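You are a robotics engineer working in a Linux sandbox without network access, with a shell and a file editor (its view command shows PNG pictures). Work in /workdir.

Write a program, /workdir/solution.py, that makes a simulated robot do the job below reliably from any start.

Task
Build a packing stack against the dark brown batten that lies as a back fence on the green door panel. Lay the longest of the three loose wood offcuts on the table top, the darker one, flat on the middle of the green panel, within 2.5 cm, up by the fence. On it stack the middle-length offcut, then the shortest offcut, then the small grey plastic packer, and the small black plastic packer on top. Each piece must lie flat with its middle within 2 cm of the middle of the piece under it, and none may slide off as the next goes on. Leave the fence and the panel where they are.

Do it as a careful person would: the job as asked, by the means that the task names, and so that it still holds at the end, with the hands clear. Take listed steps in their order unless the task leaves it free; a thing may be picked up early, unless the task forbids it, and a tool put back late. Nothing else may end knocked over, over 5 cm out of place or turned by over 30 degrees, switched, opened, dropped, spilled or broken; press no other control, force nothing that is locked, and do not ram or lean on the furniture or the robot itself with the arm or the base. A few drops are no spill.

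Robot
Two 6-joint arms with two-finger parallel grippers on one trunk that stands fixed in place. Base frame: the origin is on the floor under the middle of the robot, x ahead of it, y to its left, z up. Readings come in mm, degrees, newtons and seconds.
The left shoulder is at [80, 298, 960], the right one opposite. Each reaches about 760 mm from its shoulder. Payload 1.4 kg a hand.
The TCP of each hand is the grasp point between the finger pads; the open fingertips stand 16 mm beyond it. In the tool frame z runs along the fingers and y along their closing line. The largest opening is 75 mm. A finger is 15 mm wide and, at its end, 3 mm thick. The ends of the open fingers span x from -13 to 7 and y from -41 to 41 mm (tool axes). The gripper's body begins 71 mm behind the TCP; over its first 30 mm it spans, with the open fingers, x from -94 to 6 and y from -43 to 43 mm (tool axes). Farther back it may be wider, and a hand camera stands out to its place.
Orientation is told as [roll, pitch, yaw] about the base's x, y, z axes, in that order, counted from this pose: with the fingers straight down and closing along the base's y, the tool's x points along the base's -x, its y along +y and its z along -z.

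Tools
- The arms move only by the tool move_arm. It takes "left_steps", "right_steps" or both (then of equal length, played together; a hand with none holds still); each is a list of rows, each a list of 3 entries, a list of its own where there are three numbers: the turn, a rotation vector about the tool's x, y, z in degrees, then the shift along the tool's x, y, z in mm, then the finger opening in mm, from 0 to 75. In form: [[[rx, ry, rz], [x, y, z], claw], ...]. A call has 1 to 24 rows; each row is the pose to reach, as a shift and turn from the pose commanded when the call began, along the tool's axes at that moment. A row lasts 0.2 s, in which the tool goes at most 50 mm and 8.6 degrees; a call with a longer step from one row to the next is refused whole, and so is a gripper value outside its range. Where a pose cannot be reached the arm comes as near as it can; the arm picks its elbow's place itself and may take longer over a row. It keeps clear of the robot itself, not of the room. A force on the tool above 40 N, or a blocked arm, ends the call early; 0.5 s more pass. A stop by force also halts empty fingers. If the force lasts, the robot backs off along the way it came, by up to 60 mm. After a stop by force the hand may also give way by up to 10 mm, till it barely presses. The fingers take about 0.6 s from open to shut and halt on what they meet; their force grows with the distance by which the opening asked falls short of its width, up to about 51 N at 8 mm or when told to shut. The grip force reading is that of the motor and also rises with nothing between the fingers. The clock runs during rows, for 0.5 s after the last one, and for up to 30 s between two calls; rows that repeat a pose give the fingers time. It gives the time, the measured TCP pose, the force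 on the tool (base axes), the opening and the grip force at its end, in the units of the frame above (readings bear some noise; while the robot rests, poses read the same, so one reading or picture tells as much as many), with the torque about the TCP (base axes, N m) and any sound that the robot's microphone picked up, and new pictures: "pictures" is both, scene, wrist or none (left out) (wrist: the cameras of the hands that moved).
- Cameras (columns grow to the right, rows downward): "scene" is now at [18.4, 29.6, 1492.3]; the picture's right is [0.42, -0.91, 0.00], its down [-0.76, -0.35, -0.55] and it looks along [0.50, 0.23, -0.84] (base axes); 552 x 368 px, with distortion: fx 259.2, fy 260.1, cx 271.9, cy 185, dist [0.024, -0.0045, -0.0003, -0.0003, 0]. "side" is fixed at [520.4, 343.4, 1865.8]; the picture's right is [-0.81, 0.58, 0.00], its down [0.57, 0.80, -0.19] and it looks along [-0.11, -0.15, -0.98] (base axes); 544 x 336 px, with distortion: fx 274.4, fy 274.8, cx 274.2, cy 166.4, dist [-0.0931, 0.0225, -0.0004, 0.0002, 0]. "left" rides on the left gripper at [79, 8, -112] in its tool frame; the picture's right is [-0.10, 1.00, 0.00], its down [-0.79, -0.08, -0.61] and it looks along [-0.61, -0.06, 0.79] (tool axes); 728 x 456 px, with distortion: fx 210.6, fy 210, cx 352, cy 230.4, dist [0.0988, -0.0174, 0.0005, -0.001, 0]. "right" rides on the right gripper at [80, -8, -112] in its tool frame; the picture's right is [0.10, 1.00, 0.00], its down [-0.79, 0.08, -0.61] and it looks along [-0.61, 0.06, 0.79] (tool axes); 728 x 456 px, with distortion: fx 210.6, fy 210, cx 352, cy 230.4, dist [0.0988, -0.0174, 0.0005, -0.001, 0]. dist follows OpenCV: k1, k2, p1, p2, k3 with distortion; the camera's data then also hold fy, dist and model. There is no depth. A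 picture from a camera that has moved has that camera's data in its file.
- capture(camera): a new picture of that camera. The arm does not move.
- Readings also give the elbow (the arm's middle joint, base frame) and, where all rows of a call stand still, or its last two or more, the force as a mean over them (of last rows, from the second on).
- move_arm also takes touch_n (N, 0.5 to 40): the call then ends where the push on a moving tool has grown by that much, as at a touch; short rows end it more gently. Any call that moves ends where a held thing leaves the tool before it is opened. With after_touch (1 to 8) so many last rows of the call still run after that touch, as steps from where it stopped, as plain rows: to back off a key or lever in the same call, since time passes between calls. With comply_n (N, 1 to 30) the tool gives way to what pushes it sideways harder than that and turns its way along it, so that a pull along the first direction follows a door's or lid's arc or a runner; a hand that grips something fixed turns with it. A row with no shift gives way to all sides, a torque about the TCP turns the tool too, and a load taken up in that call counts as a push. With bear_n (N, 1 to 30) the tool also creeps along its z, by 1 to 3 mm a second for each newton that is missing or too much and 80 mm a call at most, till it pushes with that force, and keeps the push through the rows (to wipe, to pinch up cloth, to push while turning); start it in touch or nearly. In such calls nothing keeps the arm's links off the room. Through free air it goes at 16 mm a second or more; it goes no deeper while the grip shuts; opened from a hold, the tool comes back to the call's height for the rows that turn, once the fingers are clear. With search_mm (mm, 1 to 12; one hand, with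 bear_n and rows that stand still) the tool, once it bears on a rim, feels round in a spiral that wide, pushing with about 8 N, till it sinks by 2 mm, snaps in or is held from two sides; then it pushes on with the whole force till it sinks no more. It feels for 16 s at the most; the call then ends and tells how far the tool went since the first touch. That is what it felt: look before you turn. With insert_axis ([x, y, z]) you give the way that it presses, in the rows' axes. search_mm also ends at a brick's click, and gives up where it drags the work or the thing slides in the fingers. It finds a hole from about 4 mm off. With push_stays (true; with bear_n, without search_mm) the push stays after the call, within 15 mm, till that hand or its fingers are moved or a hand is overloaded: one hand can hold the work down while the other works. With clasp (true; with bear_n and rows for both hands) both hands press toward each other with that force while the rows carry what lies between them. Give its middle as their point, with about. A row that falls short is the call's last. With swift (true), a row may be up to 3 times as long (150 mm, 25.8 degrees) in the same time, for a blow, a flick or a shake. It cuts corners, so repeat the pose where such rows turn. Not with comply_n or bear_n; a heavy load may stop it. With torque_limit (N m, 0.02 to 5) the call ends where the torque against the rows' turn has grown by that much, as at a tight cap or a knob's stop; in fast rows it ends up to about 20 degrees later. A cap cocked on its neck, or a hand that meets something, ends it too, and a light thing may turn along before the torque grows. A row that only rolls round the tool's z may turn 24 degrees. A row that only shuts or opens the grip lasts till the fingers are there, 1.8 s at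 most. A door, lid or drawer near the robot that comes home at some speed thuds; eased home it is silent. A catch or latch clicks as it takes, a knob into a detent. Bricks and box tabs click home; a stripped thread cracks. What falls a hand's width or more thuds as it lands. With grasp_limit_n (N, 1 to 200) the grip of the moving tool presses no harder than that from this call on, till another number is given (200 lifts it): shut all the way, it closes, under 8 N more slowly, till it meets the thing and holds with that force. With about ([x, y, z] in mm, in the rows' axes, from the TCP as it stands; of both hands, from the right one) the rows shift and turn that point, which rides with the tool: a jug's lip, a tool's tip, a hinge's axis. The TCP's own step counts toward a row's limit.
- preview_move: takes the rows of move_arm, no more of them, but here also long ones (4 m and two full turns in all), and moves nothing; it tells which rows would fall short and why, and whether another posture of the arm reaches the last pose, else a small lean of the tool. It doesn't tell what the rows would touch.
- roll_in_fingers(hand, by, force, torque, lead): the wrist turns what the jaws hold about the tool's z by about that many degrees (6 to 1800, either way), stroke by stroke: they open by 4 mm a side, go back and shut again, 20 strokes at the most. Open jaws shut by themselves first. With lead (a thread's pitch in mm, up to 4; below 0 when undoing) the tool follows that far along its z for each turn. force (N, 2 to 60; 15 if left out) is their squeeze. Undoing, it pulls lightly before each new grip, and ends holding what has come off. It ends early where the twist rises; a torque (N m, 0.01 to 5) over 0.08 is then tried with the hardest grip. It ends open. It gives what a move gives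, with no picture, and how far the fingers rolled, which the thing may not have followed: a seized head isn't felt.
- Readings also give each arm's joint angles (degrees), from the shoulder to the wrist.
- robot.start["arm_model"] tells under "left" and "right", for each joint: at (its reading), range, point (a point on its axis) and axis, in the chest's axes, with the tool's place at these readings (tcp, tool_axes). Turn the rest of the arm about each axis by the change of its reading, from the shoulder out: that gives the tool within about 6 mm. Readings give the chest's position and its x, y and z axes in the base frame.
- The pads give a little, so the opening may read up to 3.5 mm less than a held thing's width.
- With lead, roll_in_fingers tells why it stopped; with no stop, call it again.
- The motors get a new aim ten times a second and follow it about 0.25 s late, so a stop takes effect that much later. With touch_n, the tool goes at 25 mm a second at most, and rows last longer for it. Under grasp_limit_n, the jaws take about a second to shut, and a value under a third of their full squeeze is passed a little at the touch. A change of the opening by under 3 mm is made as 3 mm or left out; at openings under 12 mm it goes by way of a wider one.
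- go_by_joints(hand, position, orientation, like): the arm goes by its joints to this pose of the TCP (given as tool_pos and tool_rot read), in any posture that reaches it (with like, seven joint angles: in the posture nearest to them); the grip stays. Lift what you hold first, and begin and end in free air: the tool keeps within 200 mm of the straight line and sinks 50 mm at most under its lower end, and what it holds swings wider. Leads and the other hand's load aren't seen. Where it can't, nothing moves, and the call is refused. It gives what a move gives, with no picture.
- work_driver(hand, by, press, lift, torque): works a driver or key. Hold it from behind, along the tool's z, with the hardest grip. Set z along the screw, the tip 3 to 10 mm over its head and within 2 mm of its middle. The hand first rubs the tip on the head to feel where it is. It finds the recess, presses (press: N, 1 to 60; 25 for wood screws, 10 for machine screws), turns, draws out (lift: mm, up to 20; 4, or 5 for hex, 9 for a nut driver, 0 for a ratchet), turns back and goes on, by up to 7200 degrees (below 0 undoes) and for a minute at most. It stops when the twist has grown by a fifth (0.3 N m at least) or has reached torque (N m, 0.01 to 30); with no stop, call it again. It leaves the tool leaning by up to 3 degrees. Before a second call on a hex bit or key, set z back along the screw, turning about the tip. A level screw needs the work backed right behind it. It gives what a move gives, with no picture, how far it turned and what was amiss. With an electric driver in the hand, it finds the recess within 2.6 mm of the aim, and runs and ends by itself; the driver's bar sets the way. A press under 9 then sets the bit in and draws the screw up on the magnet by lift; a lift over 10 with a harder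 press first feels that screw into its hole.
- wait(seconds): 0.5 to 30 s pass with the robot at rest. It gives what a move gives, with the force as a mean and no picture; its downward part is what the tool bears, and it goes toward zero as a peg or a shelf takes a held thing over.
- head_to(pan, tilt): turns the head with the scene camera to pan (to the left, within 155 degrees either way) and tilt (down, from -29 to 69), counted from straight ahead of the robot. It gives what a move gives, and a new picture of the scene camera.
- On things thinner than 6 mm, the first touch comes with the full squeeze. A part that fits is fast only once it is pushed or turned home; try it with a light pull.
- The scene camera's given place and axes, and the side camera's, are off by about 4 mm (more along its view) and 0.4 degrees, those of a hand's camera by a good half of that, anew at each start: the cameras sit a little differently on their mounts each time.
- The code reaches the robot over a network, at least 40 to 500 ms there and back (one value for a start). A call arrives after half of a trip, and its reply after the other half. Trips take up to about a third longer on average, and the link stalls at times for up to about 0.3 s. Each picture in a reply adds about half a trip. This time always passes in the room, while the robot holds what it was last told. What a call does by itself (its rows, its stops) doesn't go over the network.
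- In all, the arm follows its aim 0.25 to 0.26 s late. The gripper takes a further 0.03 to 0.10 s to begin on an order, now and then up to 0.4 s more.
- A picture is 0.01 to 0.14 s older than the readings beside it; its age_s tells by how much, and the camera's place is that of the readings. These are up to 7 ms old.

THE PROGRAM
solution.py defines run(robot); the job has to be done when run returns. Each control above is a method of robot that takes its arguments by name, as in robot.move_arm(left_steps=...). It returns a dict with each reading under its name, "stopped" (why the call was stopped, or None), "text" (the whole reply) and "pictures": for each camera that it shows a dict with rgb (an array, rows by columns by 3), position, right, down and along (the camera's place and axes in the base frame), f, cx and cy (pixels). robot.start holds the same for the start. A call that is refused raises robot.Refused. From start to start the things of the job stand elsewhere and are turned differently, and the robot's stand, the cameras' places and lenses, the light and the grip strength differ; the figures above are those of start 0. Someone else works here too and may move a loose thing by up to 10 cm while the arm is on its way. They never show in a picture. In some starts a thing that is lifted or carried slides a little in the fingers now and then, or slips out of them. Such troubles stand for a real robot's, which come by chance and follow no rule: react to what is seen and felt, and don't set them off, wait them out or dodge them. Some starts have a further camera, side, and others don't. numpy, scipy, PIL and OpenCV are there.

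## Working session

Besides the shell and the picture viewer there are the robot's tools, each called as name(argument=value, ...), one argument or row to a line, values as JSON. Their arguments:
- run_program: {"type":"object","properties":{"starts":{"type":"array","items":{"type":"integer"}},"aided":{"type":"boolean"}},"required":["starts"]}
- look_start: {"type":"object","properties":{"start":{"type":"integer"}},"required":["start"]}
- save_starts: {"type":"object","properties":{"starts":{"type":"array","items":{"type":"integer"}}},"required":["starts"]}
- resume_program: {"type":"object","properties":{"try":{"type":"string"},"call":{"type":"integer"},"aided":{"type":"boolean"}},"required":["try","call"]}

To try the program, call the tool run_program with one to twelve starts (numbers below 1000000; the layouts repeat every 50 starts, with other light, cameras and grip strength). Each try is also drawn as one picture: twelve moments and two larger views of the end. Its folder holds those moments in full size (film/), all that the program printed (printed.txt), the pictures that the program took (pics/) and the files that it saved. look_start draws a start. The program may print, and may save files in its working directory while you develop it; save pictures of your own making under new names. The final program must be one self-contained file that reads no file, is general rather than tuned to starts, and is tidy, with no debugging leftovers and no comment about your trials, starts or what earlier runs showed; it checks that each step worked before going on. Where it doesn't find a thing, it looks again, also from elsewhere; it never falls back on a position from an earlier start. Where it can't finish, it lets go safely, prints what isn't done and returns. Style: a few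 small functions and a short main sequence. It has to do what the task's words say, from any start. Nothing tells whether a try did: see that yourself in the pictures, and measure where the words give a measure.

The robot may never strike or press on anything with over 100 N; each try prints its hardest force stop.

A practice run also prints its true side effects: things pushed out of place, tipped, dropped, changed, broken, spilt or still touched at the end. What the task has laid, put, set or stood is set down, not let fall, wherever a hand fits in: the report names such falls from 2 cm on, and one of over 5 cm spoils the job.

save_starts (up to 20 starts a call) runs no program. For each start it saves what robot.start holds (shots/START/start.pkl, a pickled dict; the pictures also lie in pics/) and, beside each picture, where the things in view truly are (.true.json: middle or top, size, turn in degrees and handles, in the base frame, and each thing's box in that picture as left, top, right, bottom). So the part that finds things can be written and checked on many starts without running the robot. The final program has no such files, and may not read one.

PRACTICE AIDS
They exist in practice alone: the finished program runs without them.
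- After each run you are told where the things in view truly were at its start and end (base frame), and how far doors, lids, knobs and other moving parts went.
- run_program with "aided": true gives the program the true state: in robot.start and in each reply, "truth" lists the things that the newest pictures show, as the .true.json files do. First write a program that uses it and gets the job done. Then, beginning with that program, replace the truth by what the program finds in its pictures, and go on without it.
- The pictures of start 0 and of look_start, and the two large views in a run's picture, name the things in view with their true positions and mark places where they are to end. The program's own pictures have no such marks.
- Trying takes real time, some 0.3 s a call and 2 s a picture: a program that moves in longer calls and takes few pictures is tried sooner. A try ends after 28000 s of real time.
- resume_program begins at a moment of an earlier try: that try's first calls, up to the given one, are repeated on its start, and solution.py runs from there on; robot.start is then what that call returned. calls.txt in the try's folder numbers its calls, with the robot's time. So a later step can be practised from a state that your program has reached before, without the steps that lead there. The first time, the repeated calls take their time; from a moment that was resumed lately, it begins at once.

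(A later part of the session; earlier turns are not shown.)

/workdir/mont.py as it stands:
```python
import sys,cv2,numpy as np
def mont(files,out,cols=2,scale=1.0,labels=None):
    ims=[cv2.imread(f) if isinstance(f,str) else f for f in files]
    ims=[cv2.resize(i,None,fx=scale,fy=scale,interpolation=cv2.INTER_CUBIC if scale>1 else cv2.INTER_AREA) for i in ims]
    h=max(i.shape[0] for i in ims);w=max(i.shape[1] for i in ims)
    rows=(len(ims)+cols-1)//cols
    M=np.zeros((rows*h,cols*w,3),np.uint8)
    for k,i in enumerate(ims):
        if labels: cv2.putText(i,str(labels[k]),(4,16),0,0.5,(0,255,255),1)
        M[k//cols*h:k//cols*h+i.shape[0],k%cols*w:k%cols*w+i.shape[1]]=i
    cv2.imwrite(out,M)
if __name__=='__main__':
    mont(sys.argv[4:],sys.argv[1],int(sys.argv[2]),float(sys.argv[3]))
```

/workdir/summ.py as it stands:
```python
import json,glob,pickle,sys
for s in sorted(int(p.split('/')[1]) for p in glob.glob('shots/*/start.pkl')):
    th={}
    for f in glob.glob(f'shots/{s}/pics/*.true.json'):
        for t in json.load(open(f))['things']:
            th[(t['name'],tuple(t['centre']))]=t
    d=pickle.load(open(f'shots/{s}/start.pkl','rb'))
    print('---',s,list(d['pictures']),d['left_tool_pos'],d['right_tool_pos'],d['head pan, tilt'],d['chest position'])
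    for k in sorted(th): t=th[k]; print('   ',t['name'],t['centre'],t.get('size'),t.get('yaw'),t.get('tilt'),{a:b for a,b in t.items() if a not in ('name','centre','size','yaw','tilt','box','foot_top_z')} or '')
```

View /workdir/v/a.png

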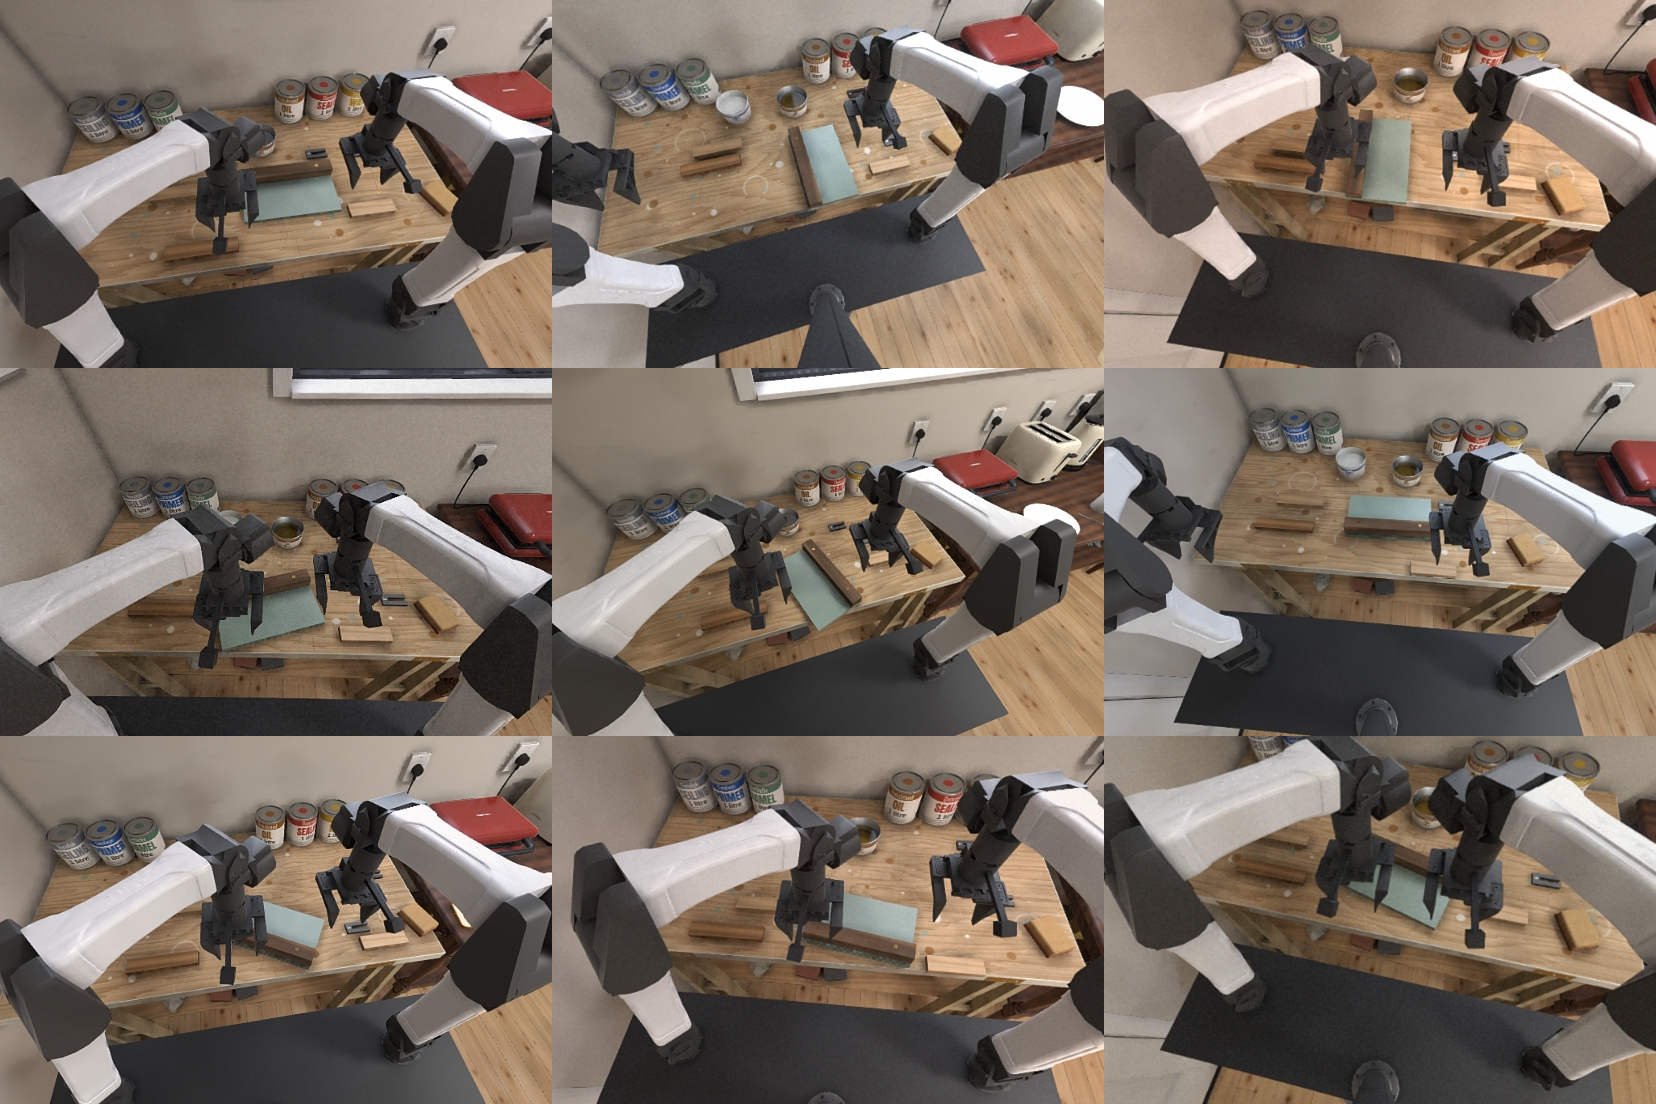

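View /workdir/v/b.png

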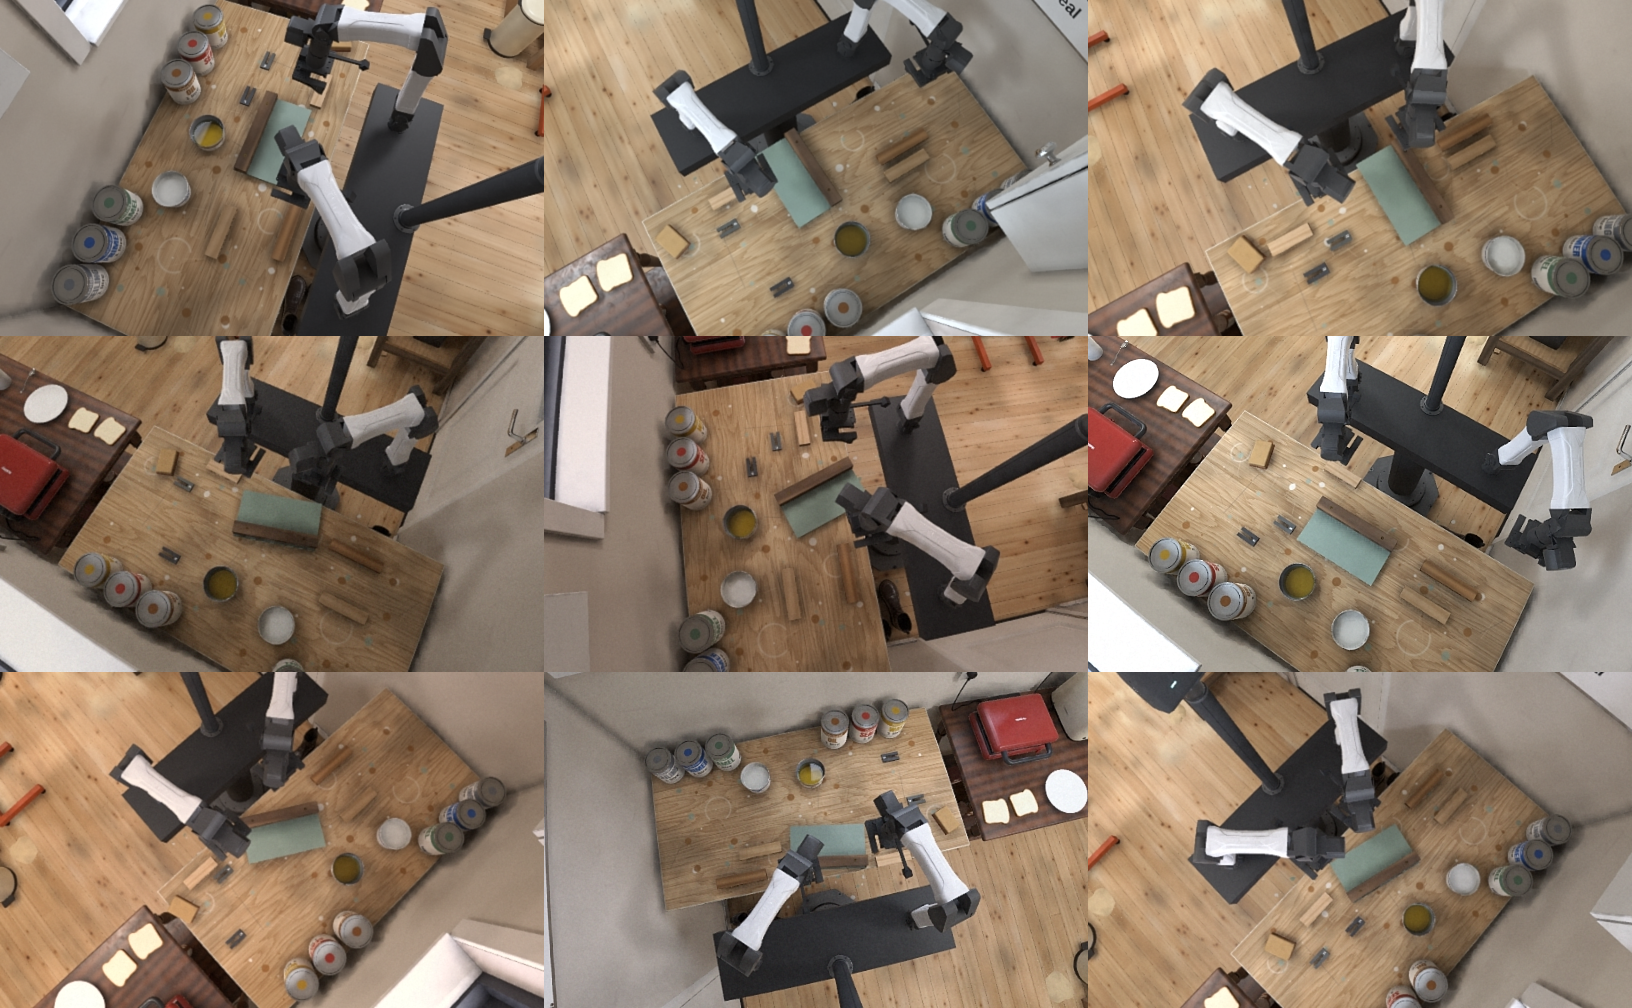

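```bash
cd /workdir; python3 mont.py v/a.png 2 1 shots/{1,3,7}/pics/000_{left,right}.png; python3 - <<'E'
import json,glob,pickle,numpy as np
rows=[]
for s in range(35):
    th={}
    for f in glob.glob(f'shots/{s}/pics/*.true.json'):
        for t in json.load(open(f))['things']:
            th[(t['name'],tuple(t['centre']))]=t
    d=pickle.load(open(f'shots/{s}/start.pkl','rb'))
    p=d['pictures']
    print(s,'side' in p,p['scene']['position'],p['scene']['rgb'].shape,p['scene']['f'],p['left']['f'],p['left']['cx'],p['left']['rgb'].shape,d['left_tool_rot'],d['right_tool_rot'])
E
```

```text
0 True [  18.4   29.6 1492.3] (368, 552, 3) 259.2 210.6 352.0 (456, 728, 3) [-0.2, 0.4, 0.0] [-0.1, -0.1, 0.1]
1 True [  25.2  -10.1 1493.5] (368, 552, 3) 249.7 210.6 352.0 (456, 728, 3) [0.0, -0.5, -0.2] [0.4, 0.6, 0.6]
2 True [  11.7  -14.8 1481.5] (368, 552, 3) 215.9 210.6 352.0 (456, 728, 3) [0.6, 0.6, 0.0] [0.4, 0.1, 0.0]
3 True [  17.8    9.8 1485.8] (368, 552, 3) 260.8 210.6 352.0 (456, 728, 3) [-0.1, 0.2, -0.2] [0.4, 0.1, 0.0]
4 True [3.2400e+01 8.0000e-01 1.5019e+03] (368, 552, 3) 258.3 210.6 352.0 (456, 728, 3) [0.6, 0.1, -0.3] [0.5, -0.1, 0.1]
5 True [  26.3  -21.  1497.7] (368, 552, 3) 220.6 210.6 352.0 (456, 728, 3) [-0.1, -0.4, -0.3] [0.3, 0.6, -0.1]
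6 True [  20.1    5.9 1487.6] (368, 552, 3) 238.7 210.6 352.0 (456, 728, 3) [0.5, 0.2, 0.1] [0.5, -0.3, -0.1]
7 True [  23.8  -11.4 1492.2] (368, 552, 3) 252.5 210.6 352.0 (456, 728, 3) [-0.1, -0.5, -0.3] [0.2, 0.3, 0.0]
8 True [  20.5    5.7 1487.9] (368, 552, 3) 279.6 210.6 352.0 (456, 728, 3) [0.2, -0.4, -0.2] [0.4, 0.1, 0.0]
9 True [  12.7   13.5 1482.1] (368, 552, 3) 279.5 210.6 352.0 (456, 728, 3) [-0.5, 0.2, -0.2] [0.5, 0.1, 0.0]
10 True [  14.3   -6.4 1482.4] (368, 552, 3) 251.7 210.6 352.0 (456, 728, 3) [-0.4, -0.2, -0.3] [0.2, -0.6, 0.0]
11 True [  25.2    2.3 1492.8] (368, 552, 3) 240.3 210.6 352.0 (456, 728, 3) [-0.5, 0.0, -0.1] [0.3, 0.1, 0.1]
12 True [  19.4    6.8 1486.9] (368, 552, 3) 271.8 210.6 352.0 (456, 728, 3) [0.0, -0.3, 0.0] [0.5, -0.1, -0.1]
13 True [   8.1   20.7 1480.3] (368, 552, 3) 248.9 210.6 352.0 (456, 728, 3) [-0.6, -0.5, 0.0] [-0.1, -0.2, 0.2]
14 True [  22.2  -14.  1490.9] (368, 552, 3) 260.2 210.6 352.0 (456, 728, 3) [0.8, 0.3, -0.3] [0.1, 0.3, -0.1]
15 True [  17.9   23.9 1489.5] (368, 552, 3) 255.9 210.6 352.0 (456, 728, 3) [-0.3, 0.0, -0.1] [0.4, 0.1, 0.1]
16 True [  26.8   19.2 1497.8] (368, 552, 3) 257.0 210.6 352.0 (456, 728, 3) [0.5, -0.3, 0.1] [0.3, 0.1, 0.2]
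17 True [  13.9   10.  1482.5] (368, 552, 3) 250.5 210.6 352.0 (456, 728, 3) [0.7, 0.3, -0.1] [0.3, 0.2, 0.2]
18 True [  26.3  -15.7 1496. ] (368, 552, 3) 213.8 210.6 352.0 (456, 728, 3) [0.6, 0.0, 0.2] [0.4, -0.1, 0.1]
19 True [  31.   -16.8 1502.8] (368, 552, 3) 278.5 210.6 352.0 (456, 728, 3) [0.7, 0.3, -0.1] [0.5, -0.1, 0.0]
20 True [  25.6   -3.8 1493.4] (368, 552, 3) 210.7 210.6 352.0 (456, 728, 3) [0.7, 0.1, 0.0] [0.4, -1.2, 0.1]
21 True [  21.    18.1 1490.6] (368, 552, 3) 215.8 210.6 352.0 (456, 728, 3) [0.2, -0.3, -0.2] [0.7, 0.2, 0.2]
22 True [ 2.8500e+01 -1.1000e+00  1.4967e+03] (368, 552, 3) 265.2 210.6 352.0 (456, 728, 3) [0.7, -0.1, 0.3] [0.3, 0.1, -0.2]
23 True [  11.4  -21.8 1483. ] (368, 552, 3) 257.0 210.6 352.0 (456, 728, 3) [-0.7, -0.1, -0.2] [0.4, 0.1, 0.0]
24 True [   9.1   18.4 1480.3] (368, 552, 3) 218.7 210.6 352.0 (456, 728, 3) [-0.3, 0.1, 0.0] [0.5, -0.1, 0.1]
25 True [  31.    20.7 1504. ] (368, 552, 3) 230.9 210.6 352.0 (456, 728, 3) [-0.7, 0.1, -0.7] [0.1, -0.4, 0.1]
26 True [  19.8   -7.5 1487.4] (368, 552, 3) 273.7 210.6 352.0 (456, 728, 3) [0.2, -0.3, 0.1] [0.6, -0.1, -0.1]
27 True [   9.4   10.6 1479. ] (368, 552, 3) 266.9 210.6 352.0 (456, 728, 3) [0.2, -0.4, -0.2] [0.5, -0.1, -0.1]
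28 True [  10.    -5.7 1479. ] (368, 552, 3) 231.1 210.6 352.0 (456, 728, 3) [-0.5, 0.0, -0.2] [0.5, -0.2, 0.0]
29 True [  20.7   16.6 1490. ] (368, 552, 3) 252.2 210.6 352.0 (456, 728, 3) [0.5, 0.1, 0.2] [0.6, -0.2, 0.0]
30 True [  11.5   19.  1482.4] (368, 552, 3) 216.5 210.6 352.0 (456, 728, 3) [-0.4, 0.2, -0.1] [-0.1, -0.2, 0.2]
31 True [  14.7   -8.1 1482.9] (368, 552, 3) 206.4 210.6 352.0 (456, 728, 3) [0.5, 0.1, 0.1] [0.3, -0.1, 0.0]
32 True [  27.4   24.4 1500.6] (368, 552, 3) 237.0 210.6 352.0 (456, 728, 3) [-0.2, 0.1, -0.3] [0.4, -1.3, 0.0]
33 True [ 1.6800e+01 -1.1000e+00  1.4842e+03] (368, 552, 3) 212.4 210.6 352.0 (456, 728, 3) [0.6, 0.2, 0.2] [0.4, 0.1, 0.1]
34 True [  20.9    2.4 1488.2] (368, 552, 3) 268.0 210.6 352.0 (456, 728, 3) [0.3, -0.3, 0.0] [-0.2, -0.2, 0.2]
```

View /workdir/v/a.png

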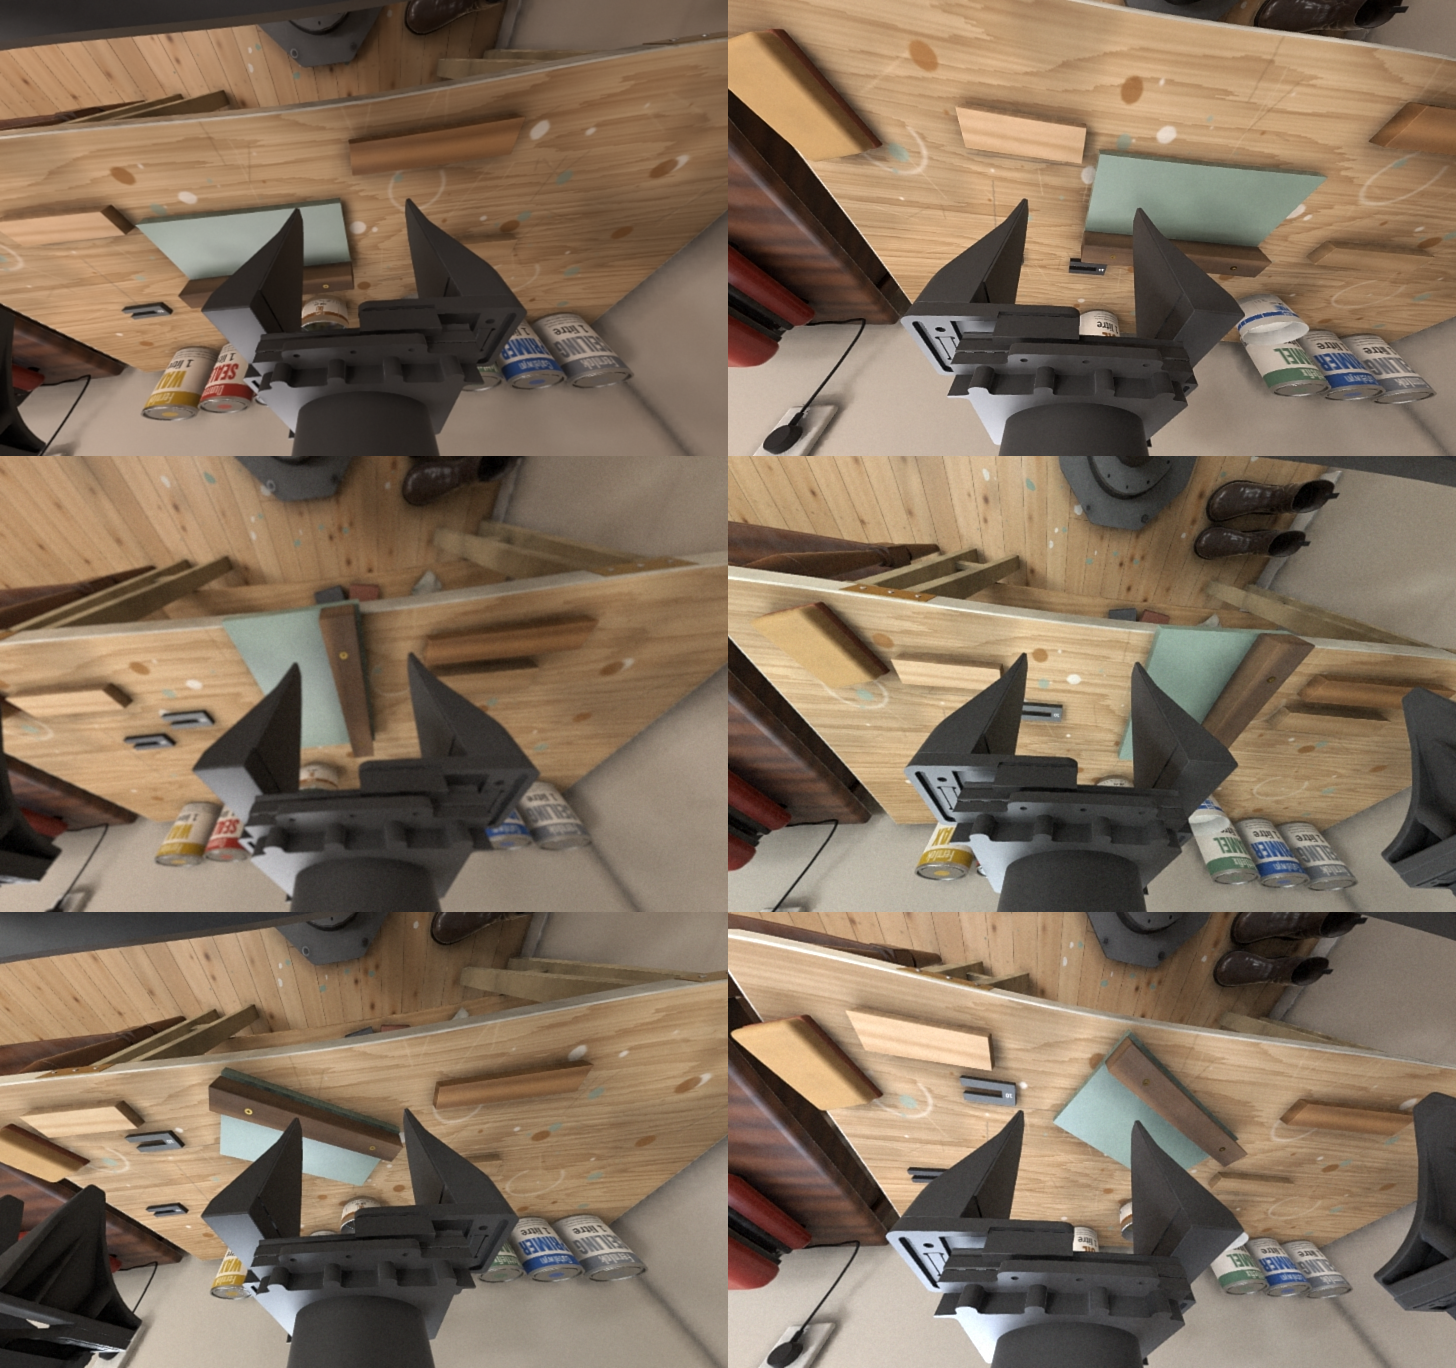

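```bash
cd /workdir; mkdir -p dev; mv summ.py mont.py dev/; python3 -V; python3 -c "
import importlib
for m in 'torch sklearn matplotlib numba skimage mujoco'.split():
    try: importlib.import_module(m); print(m,'yes')
    except Exception as e: print(m,'no')
"; which gcc g++; free -g
cat > dev/lay.py <<'E'
import json,glob,pickle,numpy as np
def layout(s):
    th={}
    for f in glob.glob(f'/workdir/shots/{s}/pics/*.true.json'):
        for t in json.load(open(f))['things']:
            th[(t['name'],tuple(t['centre']))]=t
    out={}
    for k in sorted(th):
        n=k[0]
        if n=='packer': n='packer%d'%(1+('packer1' in out))
        out[n]=th[k]
    return out
def start(s): return pickle.load(open(f'/workdir/shots/{s}/start.pkl','rb'))
E
cd dev; python3 - <<'E'
from lay import *
def pol(c,y): 
    d=np.array(c[:2])-[60,y]; return '%3d/%4d'%(np.hypot(*d),np.degrees(np.arctan2(d[1],d[0])))
print('s  oak(L)   ply(L)  pine(R)  p1(R)    p2(R)    panel L / R   yaw')
for s in range(35):
    L=layout(s)
    print('%2d'%s,*[pol(L[n]['centre'],y) for n,y in [('oak offcut',300),('plywood offcut',300),('pine offcut',-300),('packer1',-300),('packer2',-300),('small door',300),('small door',-300)]],L['small door']['yaw'],sep='  ')
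for s in (0,1,2):
    print(start(s)['arm_model']['left'])
E
```

```text
Python 3.13.15
torch no
sklearn no
matplotlib no
numba no
skimage no
mujoco yes
               total        used        free      shared  buff/cache   available
Mem:               3           0           3           0           0           3
Swap:              0           0           0
s  oak(L)   ply(L)  pine(R)  p1(R)    p2(R)    panel L / R   yaw
 0  322/  26  545/  26  460/  24  507/  18  629/  19  532/  -8  742/  44  -90.0
 1  272/ -32  431/  -8  290/ -11  524/ -12  529/   5  564/ -47  421/  25  -90.0
 2  405/  -2  473/  -5  249/  -5  354/ -13  603/  -1  503/ -51  376/  33  2.0
 3  337/   6  403/   2  368/  -2  455/  14  496/   0  467/ -30  543/  42  2.0
 4  339/   3  525/   5  276/   8  392/ -10  642/   2  449/ -39  469/  42  -74.0
 5  328/ -21  514/  -9  384/ -12  485/  -5  587/   3  528/ -49  400/  30  -161.0
 6  425/   8  533/   3  333/  28  566/   9  663/   0  570/ -31  574/  31  91.0
 7  318/  -8  508/  -9  303/ -20  347/  -7  578/ -17  533/ -44  440/  30  60.0
 8  284/   0  388/ -13  236/   0  477/ -19  666/  -8  488/ -46  415/  36  80.0
 9  350/  16  474/  14  352/  11  479/  -6  508/  13  462/ -33  519/  41  -106.0
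10  359/   1  414/   0  322/   5  425/  11  482/  -3  447/ -41  455/  42  -106.0
11  214/  -2  379/  13  301/   4  411/   0  603/  11  472/ -39  471/  39  -89.0
12  283/  11  482/   2  308/  -1  399/   0  501/ -15  488/ -42  450/  36  -162.0
13  243/  35  399/  10  279/  46  293/  10  540/   4  373/ -34  493/  51  5.0
14  241/ -20  322/  -2  269/ -11  395/ -14  548/   6  505/ -53  359/  32  -17.0
15  296/  24  439/  15  230/  21  429/  14  493/  10  435/ -40  461/  43  -174.0
16  372/  21  570/   7  323/  16  527/   0  603/   1  481/ -27  573/  41  -171.0
17  384/   4  444/   4  363/  10  512/  10  563/  10  452/ -35  500/  42  -155.0
18  386/  -3  496/  -7  349/  -7  463/  -9  666/  -2  533/ -46  421/  30  88.0
19  501/  -9  640/   3  455/   0  646/  -5  718/   0  667/ -29  644/  25  13.0
20  395/   0  474/  -7  305/  -5  627/   3  721/   3  540/ -40  483/  31  109.0
21  393/  26  502/  24  381/  23  480/  14  566/   7  411/ -23  577/  49  -139.0
22  357/  -2  577/ -11  354/  -5  427/  -2  704/   0  577/ -37  518/  28  9.0
23  314/ -24  516/ -14  249/ -17  479/ -21  491/  -6  572/ -48  418/  24  -40.0
24  235/   0  426/   2  267/  42  438/  15  596/  12  412/ -35  493/  47  178.0
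25  395/  29  549/  16  424/  44  425/  29  522/   9  457/ -19  618/  45  -90.0
26  402/  -8  583/  -3  325/  -1  500/   0  575/   3  564/ -44  454/  27  2.0
27  305/   3  440/  -5  217/  11  416/   0  534/   0  439/ -46  415/  42  24.0
28  276/  11  371/  -6  274/   0  356/  15  446/  -8  486/ -43  444/  37  -5.0
29  515/  14  607/   1  433/  10  540/  17  651/   1  465/ -34  510/  41  -172.0
30  387/  21  498/  10  386/  41  437/  17  504/   4  507/ -27  580/  39  95.0
31  401/  12  529/   6  253/  19  436/  -8  518/  -4  446/ -38  474/  42  -29.0
32  325/  17  406/   0  346/   6  295/  13  570/   6  524/ -37  500/  33  -14.0
33  461/  12  530/   7  411/  23  495/  15  592/  22  442/ -22  597/  46  177.0
34  355/  18  503/   0  275/  26  340/   5  517/  -1  425/ -36  484/  45  -22.0
{'at': [6.42, 0.71, 0.0, 97.93, 81.72, 89.78, 6.42], 'range': [[-148.0, 173.0], [-88.0, 118.0], [0.0, 0.0], [2.0, 175.0], [-88.0, 88.0], [2.0, 178.0], [-118.0, 118.0]], 'point': [[60.0, 300.0, -40.9], [79.9, 297.7, 0.0], [79.9, 297.7, 0.0], [83.1, 297.4, 264.0], [332.8, 269.3, 286.5], [371.6, 264.9, 212.2], [332.1, 269.2, 177.2]], 'axis': [[0.0, 0.0, -1.0], [0.1118, 0.9937, 0.0], [0.0, 0.0, 0.0], [0.1118, 0.9937, 0.0], [0.1118, 0.9937, 0.0], [0.9937, -0.1118, -0.0064], [0.0068, 0.0031, 1.0]], 'slides': [False, False, False, False, False, False, False], 'tcp': [287.2, 268.8, 46.5], 'tool_axes': [[-1.0, 0.0, 0.0068], [0.0, 1.0, -0.0031], [-0.0068, -0.0031, -1.0]]}
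{'at': [44.9, 18.32, 0.0, 84.06, 77.25, 90.38, 44.71], 'range': [[-148.0, 173.0], [-88.0, 118.0], [0.0, 0.0], [2.0, 175.0], [-88.0, 88.0], [2.0, 178.0], [-118.0, 118.0]], 'point': [[60.0, 300.0, -40.9], [74.1, 285.9, 0.0], [74.1, 285.9, 0.0], [132.9, 227.3, 250.6], [311.5, 49.3, 256.7], [339.9, 21.1, 182.9], [312.2, 48.9, 147.4]], 'axis': [[0.0, 0.0, -1.0], [0.7059, 0.7083, 0.0], [0.0, 0.0, 0.0], [0.7059, 0.7083, 0.0], [0.7059, 0.7083, 0.0], [0.7083, -0.7059, 0.0065], [-0.0092, -0.0001, 1.0]], 'slides': [False, False, False, False, False, False, False], 'tcp': [269.4, 49.1, 16.0], 'tool_axes': [[-1.0, 0.0034, -0.0092], [0.0034, 1.0, 0.0001], [0.0092, 0.0001, -1.0]]}
{'at': [-22.74, 5.94, 0.0, 93.51, 80.88, 90.74, -22.68], 'range': [[-148.0, 173.0], [-88.0, 118.0], [0.0, 0.0], [2.0, 175.0], [-88.0, 88.0], [2.0, 178.0], [-118.0, 118.0]], 'point': [[60.0, 300.0, -40.9], [78.5, 307.7, 0.0], [78.5, 307.7, 0.0], [103.6, 318.3, 262.6], [335.6, 415.5, 281.5], [371.6, 430.6, 207.3], [334.9, 415.7, 172.2]], 'axis': [[0.0, 0.0, -1.0], [-0.3865, 0.9223, 0.0], [0.0, 0.0, 0.0], [-0.3865, 0.9223, 0.0], [-0.3865, 0.9223, 0.0], [0.9223, 0.3865, -0.0057], [0.0103, -0.0097, 0.9999]], 'slides': [False, False, False, False, False, False, False], 'tcp': [289.5, 416.9, 41.7], 'tool_axes': [[-0.9999, -0.001, 0.0103], [-0.0009, 1.0, 0.0098], [-0.0103, 0.0097, -0.9999]]}which: no gcc in (/usr/local/sbin:/usr/local/bin:/usr/sbin:/usr/bin:/sbin:/bin)
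which: no g++ in (/usr/local/sbin:/usr/local/bin:/usr/sbin:/usr/bin:/sbin:/bin)
```

```bash
cd /workdir/dev; cat > kin.py <<'E'
import numpy as np
from scipy.spatial.transform import Rotation as Rot
DOWN=np.diag([-1.,1,-1])
def fk(model,q):
    R=np.array(model['tool_axes']).T; p=np.array(model['tcp'],float)
    for i in range(6,-1,-1):
        a=np.array(model['axis'][i]);
        if not a.any(): continue
        Q=Rot.from_rotvec(a/np.linalg.norm(a)*np.radians(q[i]-model['at'][i])).as_matrix()
        c=np.array(model['point'][i]); p=Q@(p-c)+c; R=Q@R
    return p+[0,0,960],R
def rpy(R): return Rot.from_matrix(R@DOWN).as_euler('xyz',degrees=True)
E
python3 - <<'E'
from kin import *; from lay import *
np.set_printoptions(precision=2,suppress=True)
m=start(0)['arm_model']
for s in range(1,6):
    d=start(s)
    for h in ('left','right'):
        p,R=fk(m[h],d[h+'_joint angles']); print(p-d[h+'_tool_pos'],rpy(R)-d[h+'_tool_rot'])
for h in ('left','right'):
    M=m[h];P=np.array(M['point']);A=np.array(M['axis']);R=np.array(M['tool_axes']).T
    print(np.linalg.norm(P[3]-P[1]),np.linalg.norm(P[4]-P[3]),(P[4:]-M['tcp'])@R)
E
cat > /workdir/dev/exp_base.py <<'E'
import numpy as np, pickle, time
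from scipy.spatial.transform import Rotation as Rot
DOWN=np.diag([-1.,1,-1])
LOG=[]
def pose(p,rpy):
    T=np.eye(4);T[:3,3]=p;T[:3,:3]=Rot.from_euler('xyz',rpy,degrees=True).as_matrix()@DOWN;return T
def read(r,h): return pose(r[h+'_tool_pos'],r[h+'_tool_rot'])
def steps(A,B,grip,mm=40,deg=7.5,n=None):
    D=np.linalg.inv(A)@B; rv=Rot.from_matrix(D[:3,:3]).as_rotvec(degrees=True); t=D[:3,3]
    n=n or int(max(1,np.ceil(np.linalg.norm(t)/mm),np.ceil(np.linalg.norm(rv)/deg)))
    return [[(rv*k/n).tolist(),(t*k/n).tolist(),grip] for k in range(1,n+1)]
class X:
    def __init__(s,robot):
        s.robot=robot;s.r=robot.start;s.keep('start',s.r)
        s.cmd={h:read(s.r,h) for h in('left','right')}
    def keep(s,tag,r):
        if 'left_tool_pos' in r: s.r=r
        LOG.append((tag,dict(r)));return r
    def go(s,tag,grip=75,pictures='none',kw={},mm=40,**T):
        n=max(len(steps(s.cmd[h],t,grip,mm)) for h,t in T.items())
        a={h+'_steps':steps(s.cmd[h],t,grip,n=n) for h,t in T.items()}
        r=s.keep(tag,s.robot.move_arm(pictures=pictures,**a,**kw))
        for h,t in T.items():
            s.cmd[h]=t; M=read(r,h)
            print(tag,h,'t=%.1f'%r['clock'],'cmd',t[:3,3].round(0),'err',(M[:3,3]-t[:3,3]).round(1),Rot.from_matrix(M[:3,:3]@t[:3,:3].T).as_rotvec(degrees=True).round(1),'F',r[h+'_force'],'w',r[h+'_gripper_width'],r[h+'_grasp_force'],r['stopped'])
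        return r
    def save(s): pickle.dump(LOG,open('log.pkl','wb'))
def truth(r): return r.get('truth')
E
cat > /workdir/dev/exp1.py <<'E'
def run(robot):
    x=X(robot)
    tr=robot.start['truth']; print(tr if not isinstance(tr,list) else tr[:2])
    r=x.go('park',left=pose([200,330,1130],[0,0,0]),right=pose([200,-330,1130],[0,0,0]),pictures='wrist')
    print(r['text'])
    for pan in (25,-25,0):
        r=x.keep('head',robot.head_to(pan=pan,tilt=58))
    print(r['text'])
    r=x.keep('cap',robot.capture(camera='scene')); print(list(r),r['text'])
    tr={t['name']+str(i if t['name']=='packer' else ''):t for i,t in enumerate(r['truth'])}
    print(list(tr))
    x.go('survey',left=pose([380,300,1080],[0,-15,0]),right=pose([380,-300,1080],[0,-15,0]),pictures='wrist')
    for h,n,yaw in (('left','oak offcut',90),('right','pine offcut',-90)):
        c=np.array(tr[n]['centre'])
        x.go('hover1',**{h:pose(c+[0,0,170],[0,0,yaw])},pictures='wrist')
        x.go('hover2',**{h:pose(c+[0,0,100],[0,0,yaw])},pictures='wrist')
        x.go('hover3',**{h:pose(c+[0,0,55],[0,0,yaw])},pictures='wrist')
        for d in ([3,0,0],[6,0,0],[9,0,0],[6,0,0],[3,0,0],[0,0,0],[0,3,0],[0,6,0],[0,3,0],[0,0,0],[0,0,3],[0,0,6],[0,0,9],[0,0,6],[0,0,3],[0,0,0]):
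            x.go('small',**{h:pose(c+[0,0,55]+d,[0,0,yaw])})
        x.go('up',**{h:pose(c+[0,0,120],[0,0,0])},pictures='wrist')
        x.go('hover4',**{h:pose(c+[0,0,100],[0,0,-yaw])},pictures='wrist')
        x.go('up',**{h:pose([300,300*np.sign(yaw),1050],[0,0,0])},pictures='wrist')
    x.save()
E
cat exp_base.py exp1.py > ../solution.py
```

```text
[-0.12  0.23 -0.17] [ 0.01 -0.06  0.  ]
[0.16 0.29 0.09] [-0.01  0.01  0.1 ]
[ 0.08 -0.2   0.13] [-0.07 -0.05 -0.  ]
[-0.24 -0.04 -0.11] [-0.04  0.09 -0.  ]
[0.04 0.04 0.16] [-0.02 -0.01 -0.1 ]
[-0.18  0.19 -0.04] [-0.01  0.01  0.1 ]
[ 0.19 -0.23  0.15] [-0.03 -0.05 -0.  ]
[ 0.01  0.29 -0.28] [-0.01  0.03 -0.  ]
[ 0.04  0.19 -0.02] [0.03 0.05 0.1 ]
[ 0.14  0.01 -0.14] [-0.01  0.06  0.1 ]
264.0195636690584 252.28148961031607 [[ -43.97   -0.24 -240.31]
 [ -83.27   -4.41 -166.26]
 [ -44.01   -0.01 -131.01]]
263.98384420263295 252.2513230887006 [[ -44.13   -0.19 -240.3 ]
 [ -71.53   28.26 -166.29]
 [ -43.99   -0.01 -131.  ]]
```

run_program(
  starts=[3],
  aided=true,
)

```text
start 3: the program ran to its end; ended at 60 s after 50 calls; force stops 0; side effects: none; picture: runs/003_start3/film.png
truly, at the start (base frame, mm): oak offcut middle [395.0, 339.0, 809.0], turned -90.0 degrees; small door middle [464.0, 64.0, 808.0], turned 2.0 degrees; plywood offcut middle [463.0, 320.0, 809.0], turned -90.0 degrees; pine offcut middle [428.0, -319.0, 809.0], turned -90.0 degrees; packer middle [502.0, -188.0, 805.0], turned -90.0 degrees; packer middle [556.0, -296.0, 805.0], turned -90.0 degrees; first old screw head middle [362.0, 121.0, 851.0], turned to -0.0 degrees (shut 0.0, open 360.0); old batten middle [462.0, 125.0, 833.0], turned 2.0 degrees; sanding block middle [404.0, -460.0, 815.0], turned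 -160.0 degrees
truly, at the end (base frame, mm): oak offcut middle [395.0, 342.0, 809.0], turned -90.0 degrees; small door middle [464.0, 64.0, 808.0], turned 2.0 degrees; plywood offcut middle [481.0, 308.0, 809.0], turned -84.0 degrees; pine offcut middle [428.0, -319.0, 809.0], turned -90.0 degrees; packer middle [472.0, -209.0, 805.0], turned -60.0 degrees; packer middle [556.0, -296.0, 805.0], turned -90.0 degrees; first old screw head middle [362.0, 121.0, 851.0], turned to -0.0 degrees (shut 0.0, open 360.0); old batten middle [462.0, 125.0, 833.0], turned 2.0 degrees; sanding block middle [404.0, -460.0, 815.0], turned -160.0 degrees; paint pot middle [780.0, 220.0, 833.0], turned -90.0 degrees; pot of worktop oil middle [750.0, 0.0, 833.0], turned -90.0 degrees
truly, parts that move: first old screw head turns from 0 (shut) to 360 (open) degrees: -0 at the start, -0 to -0 on the way, -0 at the end; second old screw head turns from 0 (shut) to 360 (open) degrees: -0 at the start, -0 to -0 on the way, -0 at the end
8 cmd [ 428. -319.  909.] err [ 65.7 115.7 -89.2] [ 0.3 -1.1  0.4] F [-0.5, 0.2, 2.1] w 74.9 0.2 None
hover3 right t=38.8 cmd [ 428. -319.  864.] err [ 65.9 116.7 -50.6] [ 1.9 -1.1  0.1] F [3.7, -2.3, 17.8] w 74.9 0.1 None
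small right t=39.6 cmd [ 431. -319.  864.] err [ 62.9 116.7 -50.9] [ 1.9 -1.   0.1] F [-6.7, -3.5, 17.4] w 74.9 0.1 None
small right t=40.4 cmd [ 434. -319.  864.] err [ 60.4 116.7 -50.4] [ 1.8 -0.6  0.1] F [-10.7, -3.7, 16.4] w 74.4 0.1 None
small right t=41.1 cmd [ 437. -319.  864.] err [ 57.7 116.6 -50.2] [1.8 0.1 0.2] F [-10.8, -3.3, 16.2] w 74.2 0.1 None
small right t=41.9 cmd [ 434. -319.  864.] err [ 60.7 116.6 -50.1] [1.8 0.  0.2] F [-3.9, -2.3, 17.8] w 74.4 0.1 None
small right t=42.6 cmd [ 431. -319.  864.] err [ 63.4 116.6 -50.4] [ 1.9 -0.6  0.3] F [-2.7, -2.2, 17.8] w 74.4 0.1 None
small right t=43.4 cmd [ 428. -319.  864.] err [ 66.2 116.5 -50.5] [ 2.  -1.   0.3] F [-0.9, -2.8, 16.8] w 74.4 0.0 None
small right t=44.1 cmd [ 428. -316.  864.] err [ 66.1 113.8 -50.5] [ 2.  -1.   0.3] F [-1.2, -3.3, 18.1] w 74.4 0.2 None
small right t=44.9 cmd [ 428. -313.  864.] err [ 66.3 111.2 -50.5] [ 2.  -1.   0.2] F [-1.2, -5.0, 18.6] w 74.9 0.0 None
small right t=45.6 cmd [ 428. -316.  864.] err [ 66.3 113.7 -50.4] [ 2.  -1.1  0.2] F [-0.7, -2.9, 17.9] w 74.9 0.0 None
small right t=46.4 cmd [ 428. -319.  864.] err [ 66.4 116.4 -50.4] [ 2.  -1.1  0.2] F [1.5, -1.3, 17.0] w 74.9 0.1 None
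small right t=47.2 cmd [ 428. -319.  867.] err [ 66.4 116.4 -53.2] [ 2.  -1.1  0.2] F [1.9, -2.1, 16.5] w 74.9 0.0 None
small right t=47.9 cmd [ 428. -319.  870.] err [ 66.3 116.4 -55.9] [ 2.  -1.2  0.2] F [2.7, -1.6, 14.6] w 74.9 0.0 None
small right t=48.7 cmd [ 428. -319.  873.] err [ 66.4 116.3 -58.9] [ 2.  -1.2  0.2] F [1.8, -2.0, 14.2] w 74.9 0.2 None
small right t=49.4 cmd [ 428. -319.  870.] err [ 66.4 116.3 -56.2] [ 2.  -1.2  0.1] F [1.9, -2.9, 16.0] w 74.9 0.0 None
small right t=50.2 cmd [ 428. -319.  867.] err [ 66.4 116.3 -53.4] [ 2.1 -1.2  0.1] F [1.5, -1.5, 16.6] w 74.9 0.0 None
small right t=51.0 cmd [ 428. -319.  864.] err [ 66.4 116.5 -50.4] [ 2.1 -1.2  0.1] F [-1.5, -2.8, 17.6] w 74.9 0.2 None
up right t=53.9 cmd [ 428. -319.  929.] err [ 62.4 115.2 -91.6] [ 0.7 -0.4 -0.7] F [-3.0, -1.0, -0.5] w 74.9 0.0 None
hover4 right t=57.1 cmd [ 428. -319.  909.] err [ 62.7 120.8 -83.1] [ 1.3 -0.6 -0.6] F [-5.2, -0.1, 4.8] w 74.9 0.0 None
up right t=60.1 cmd [ 300. -300. 1050.] err [ 64.5 116.9 -98.5] [0.3 0.1 0.7] F [4.8, 1.4, 2.0] w 74.9 0.1 None
```

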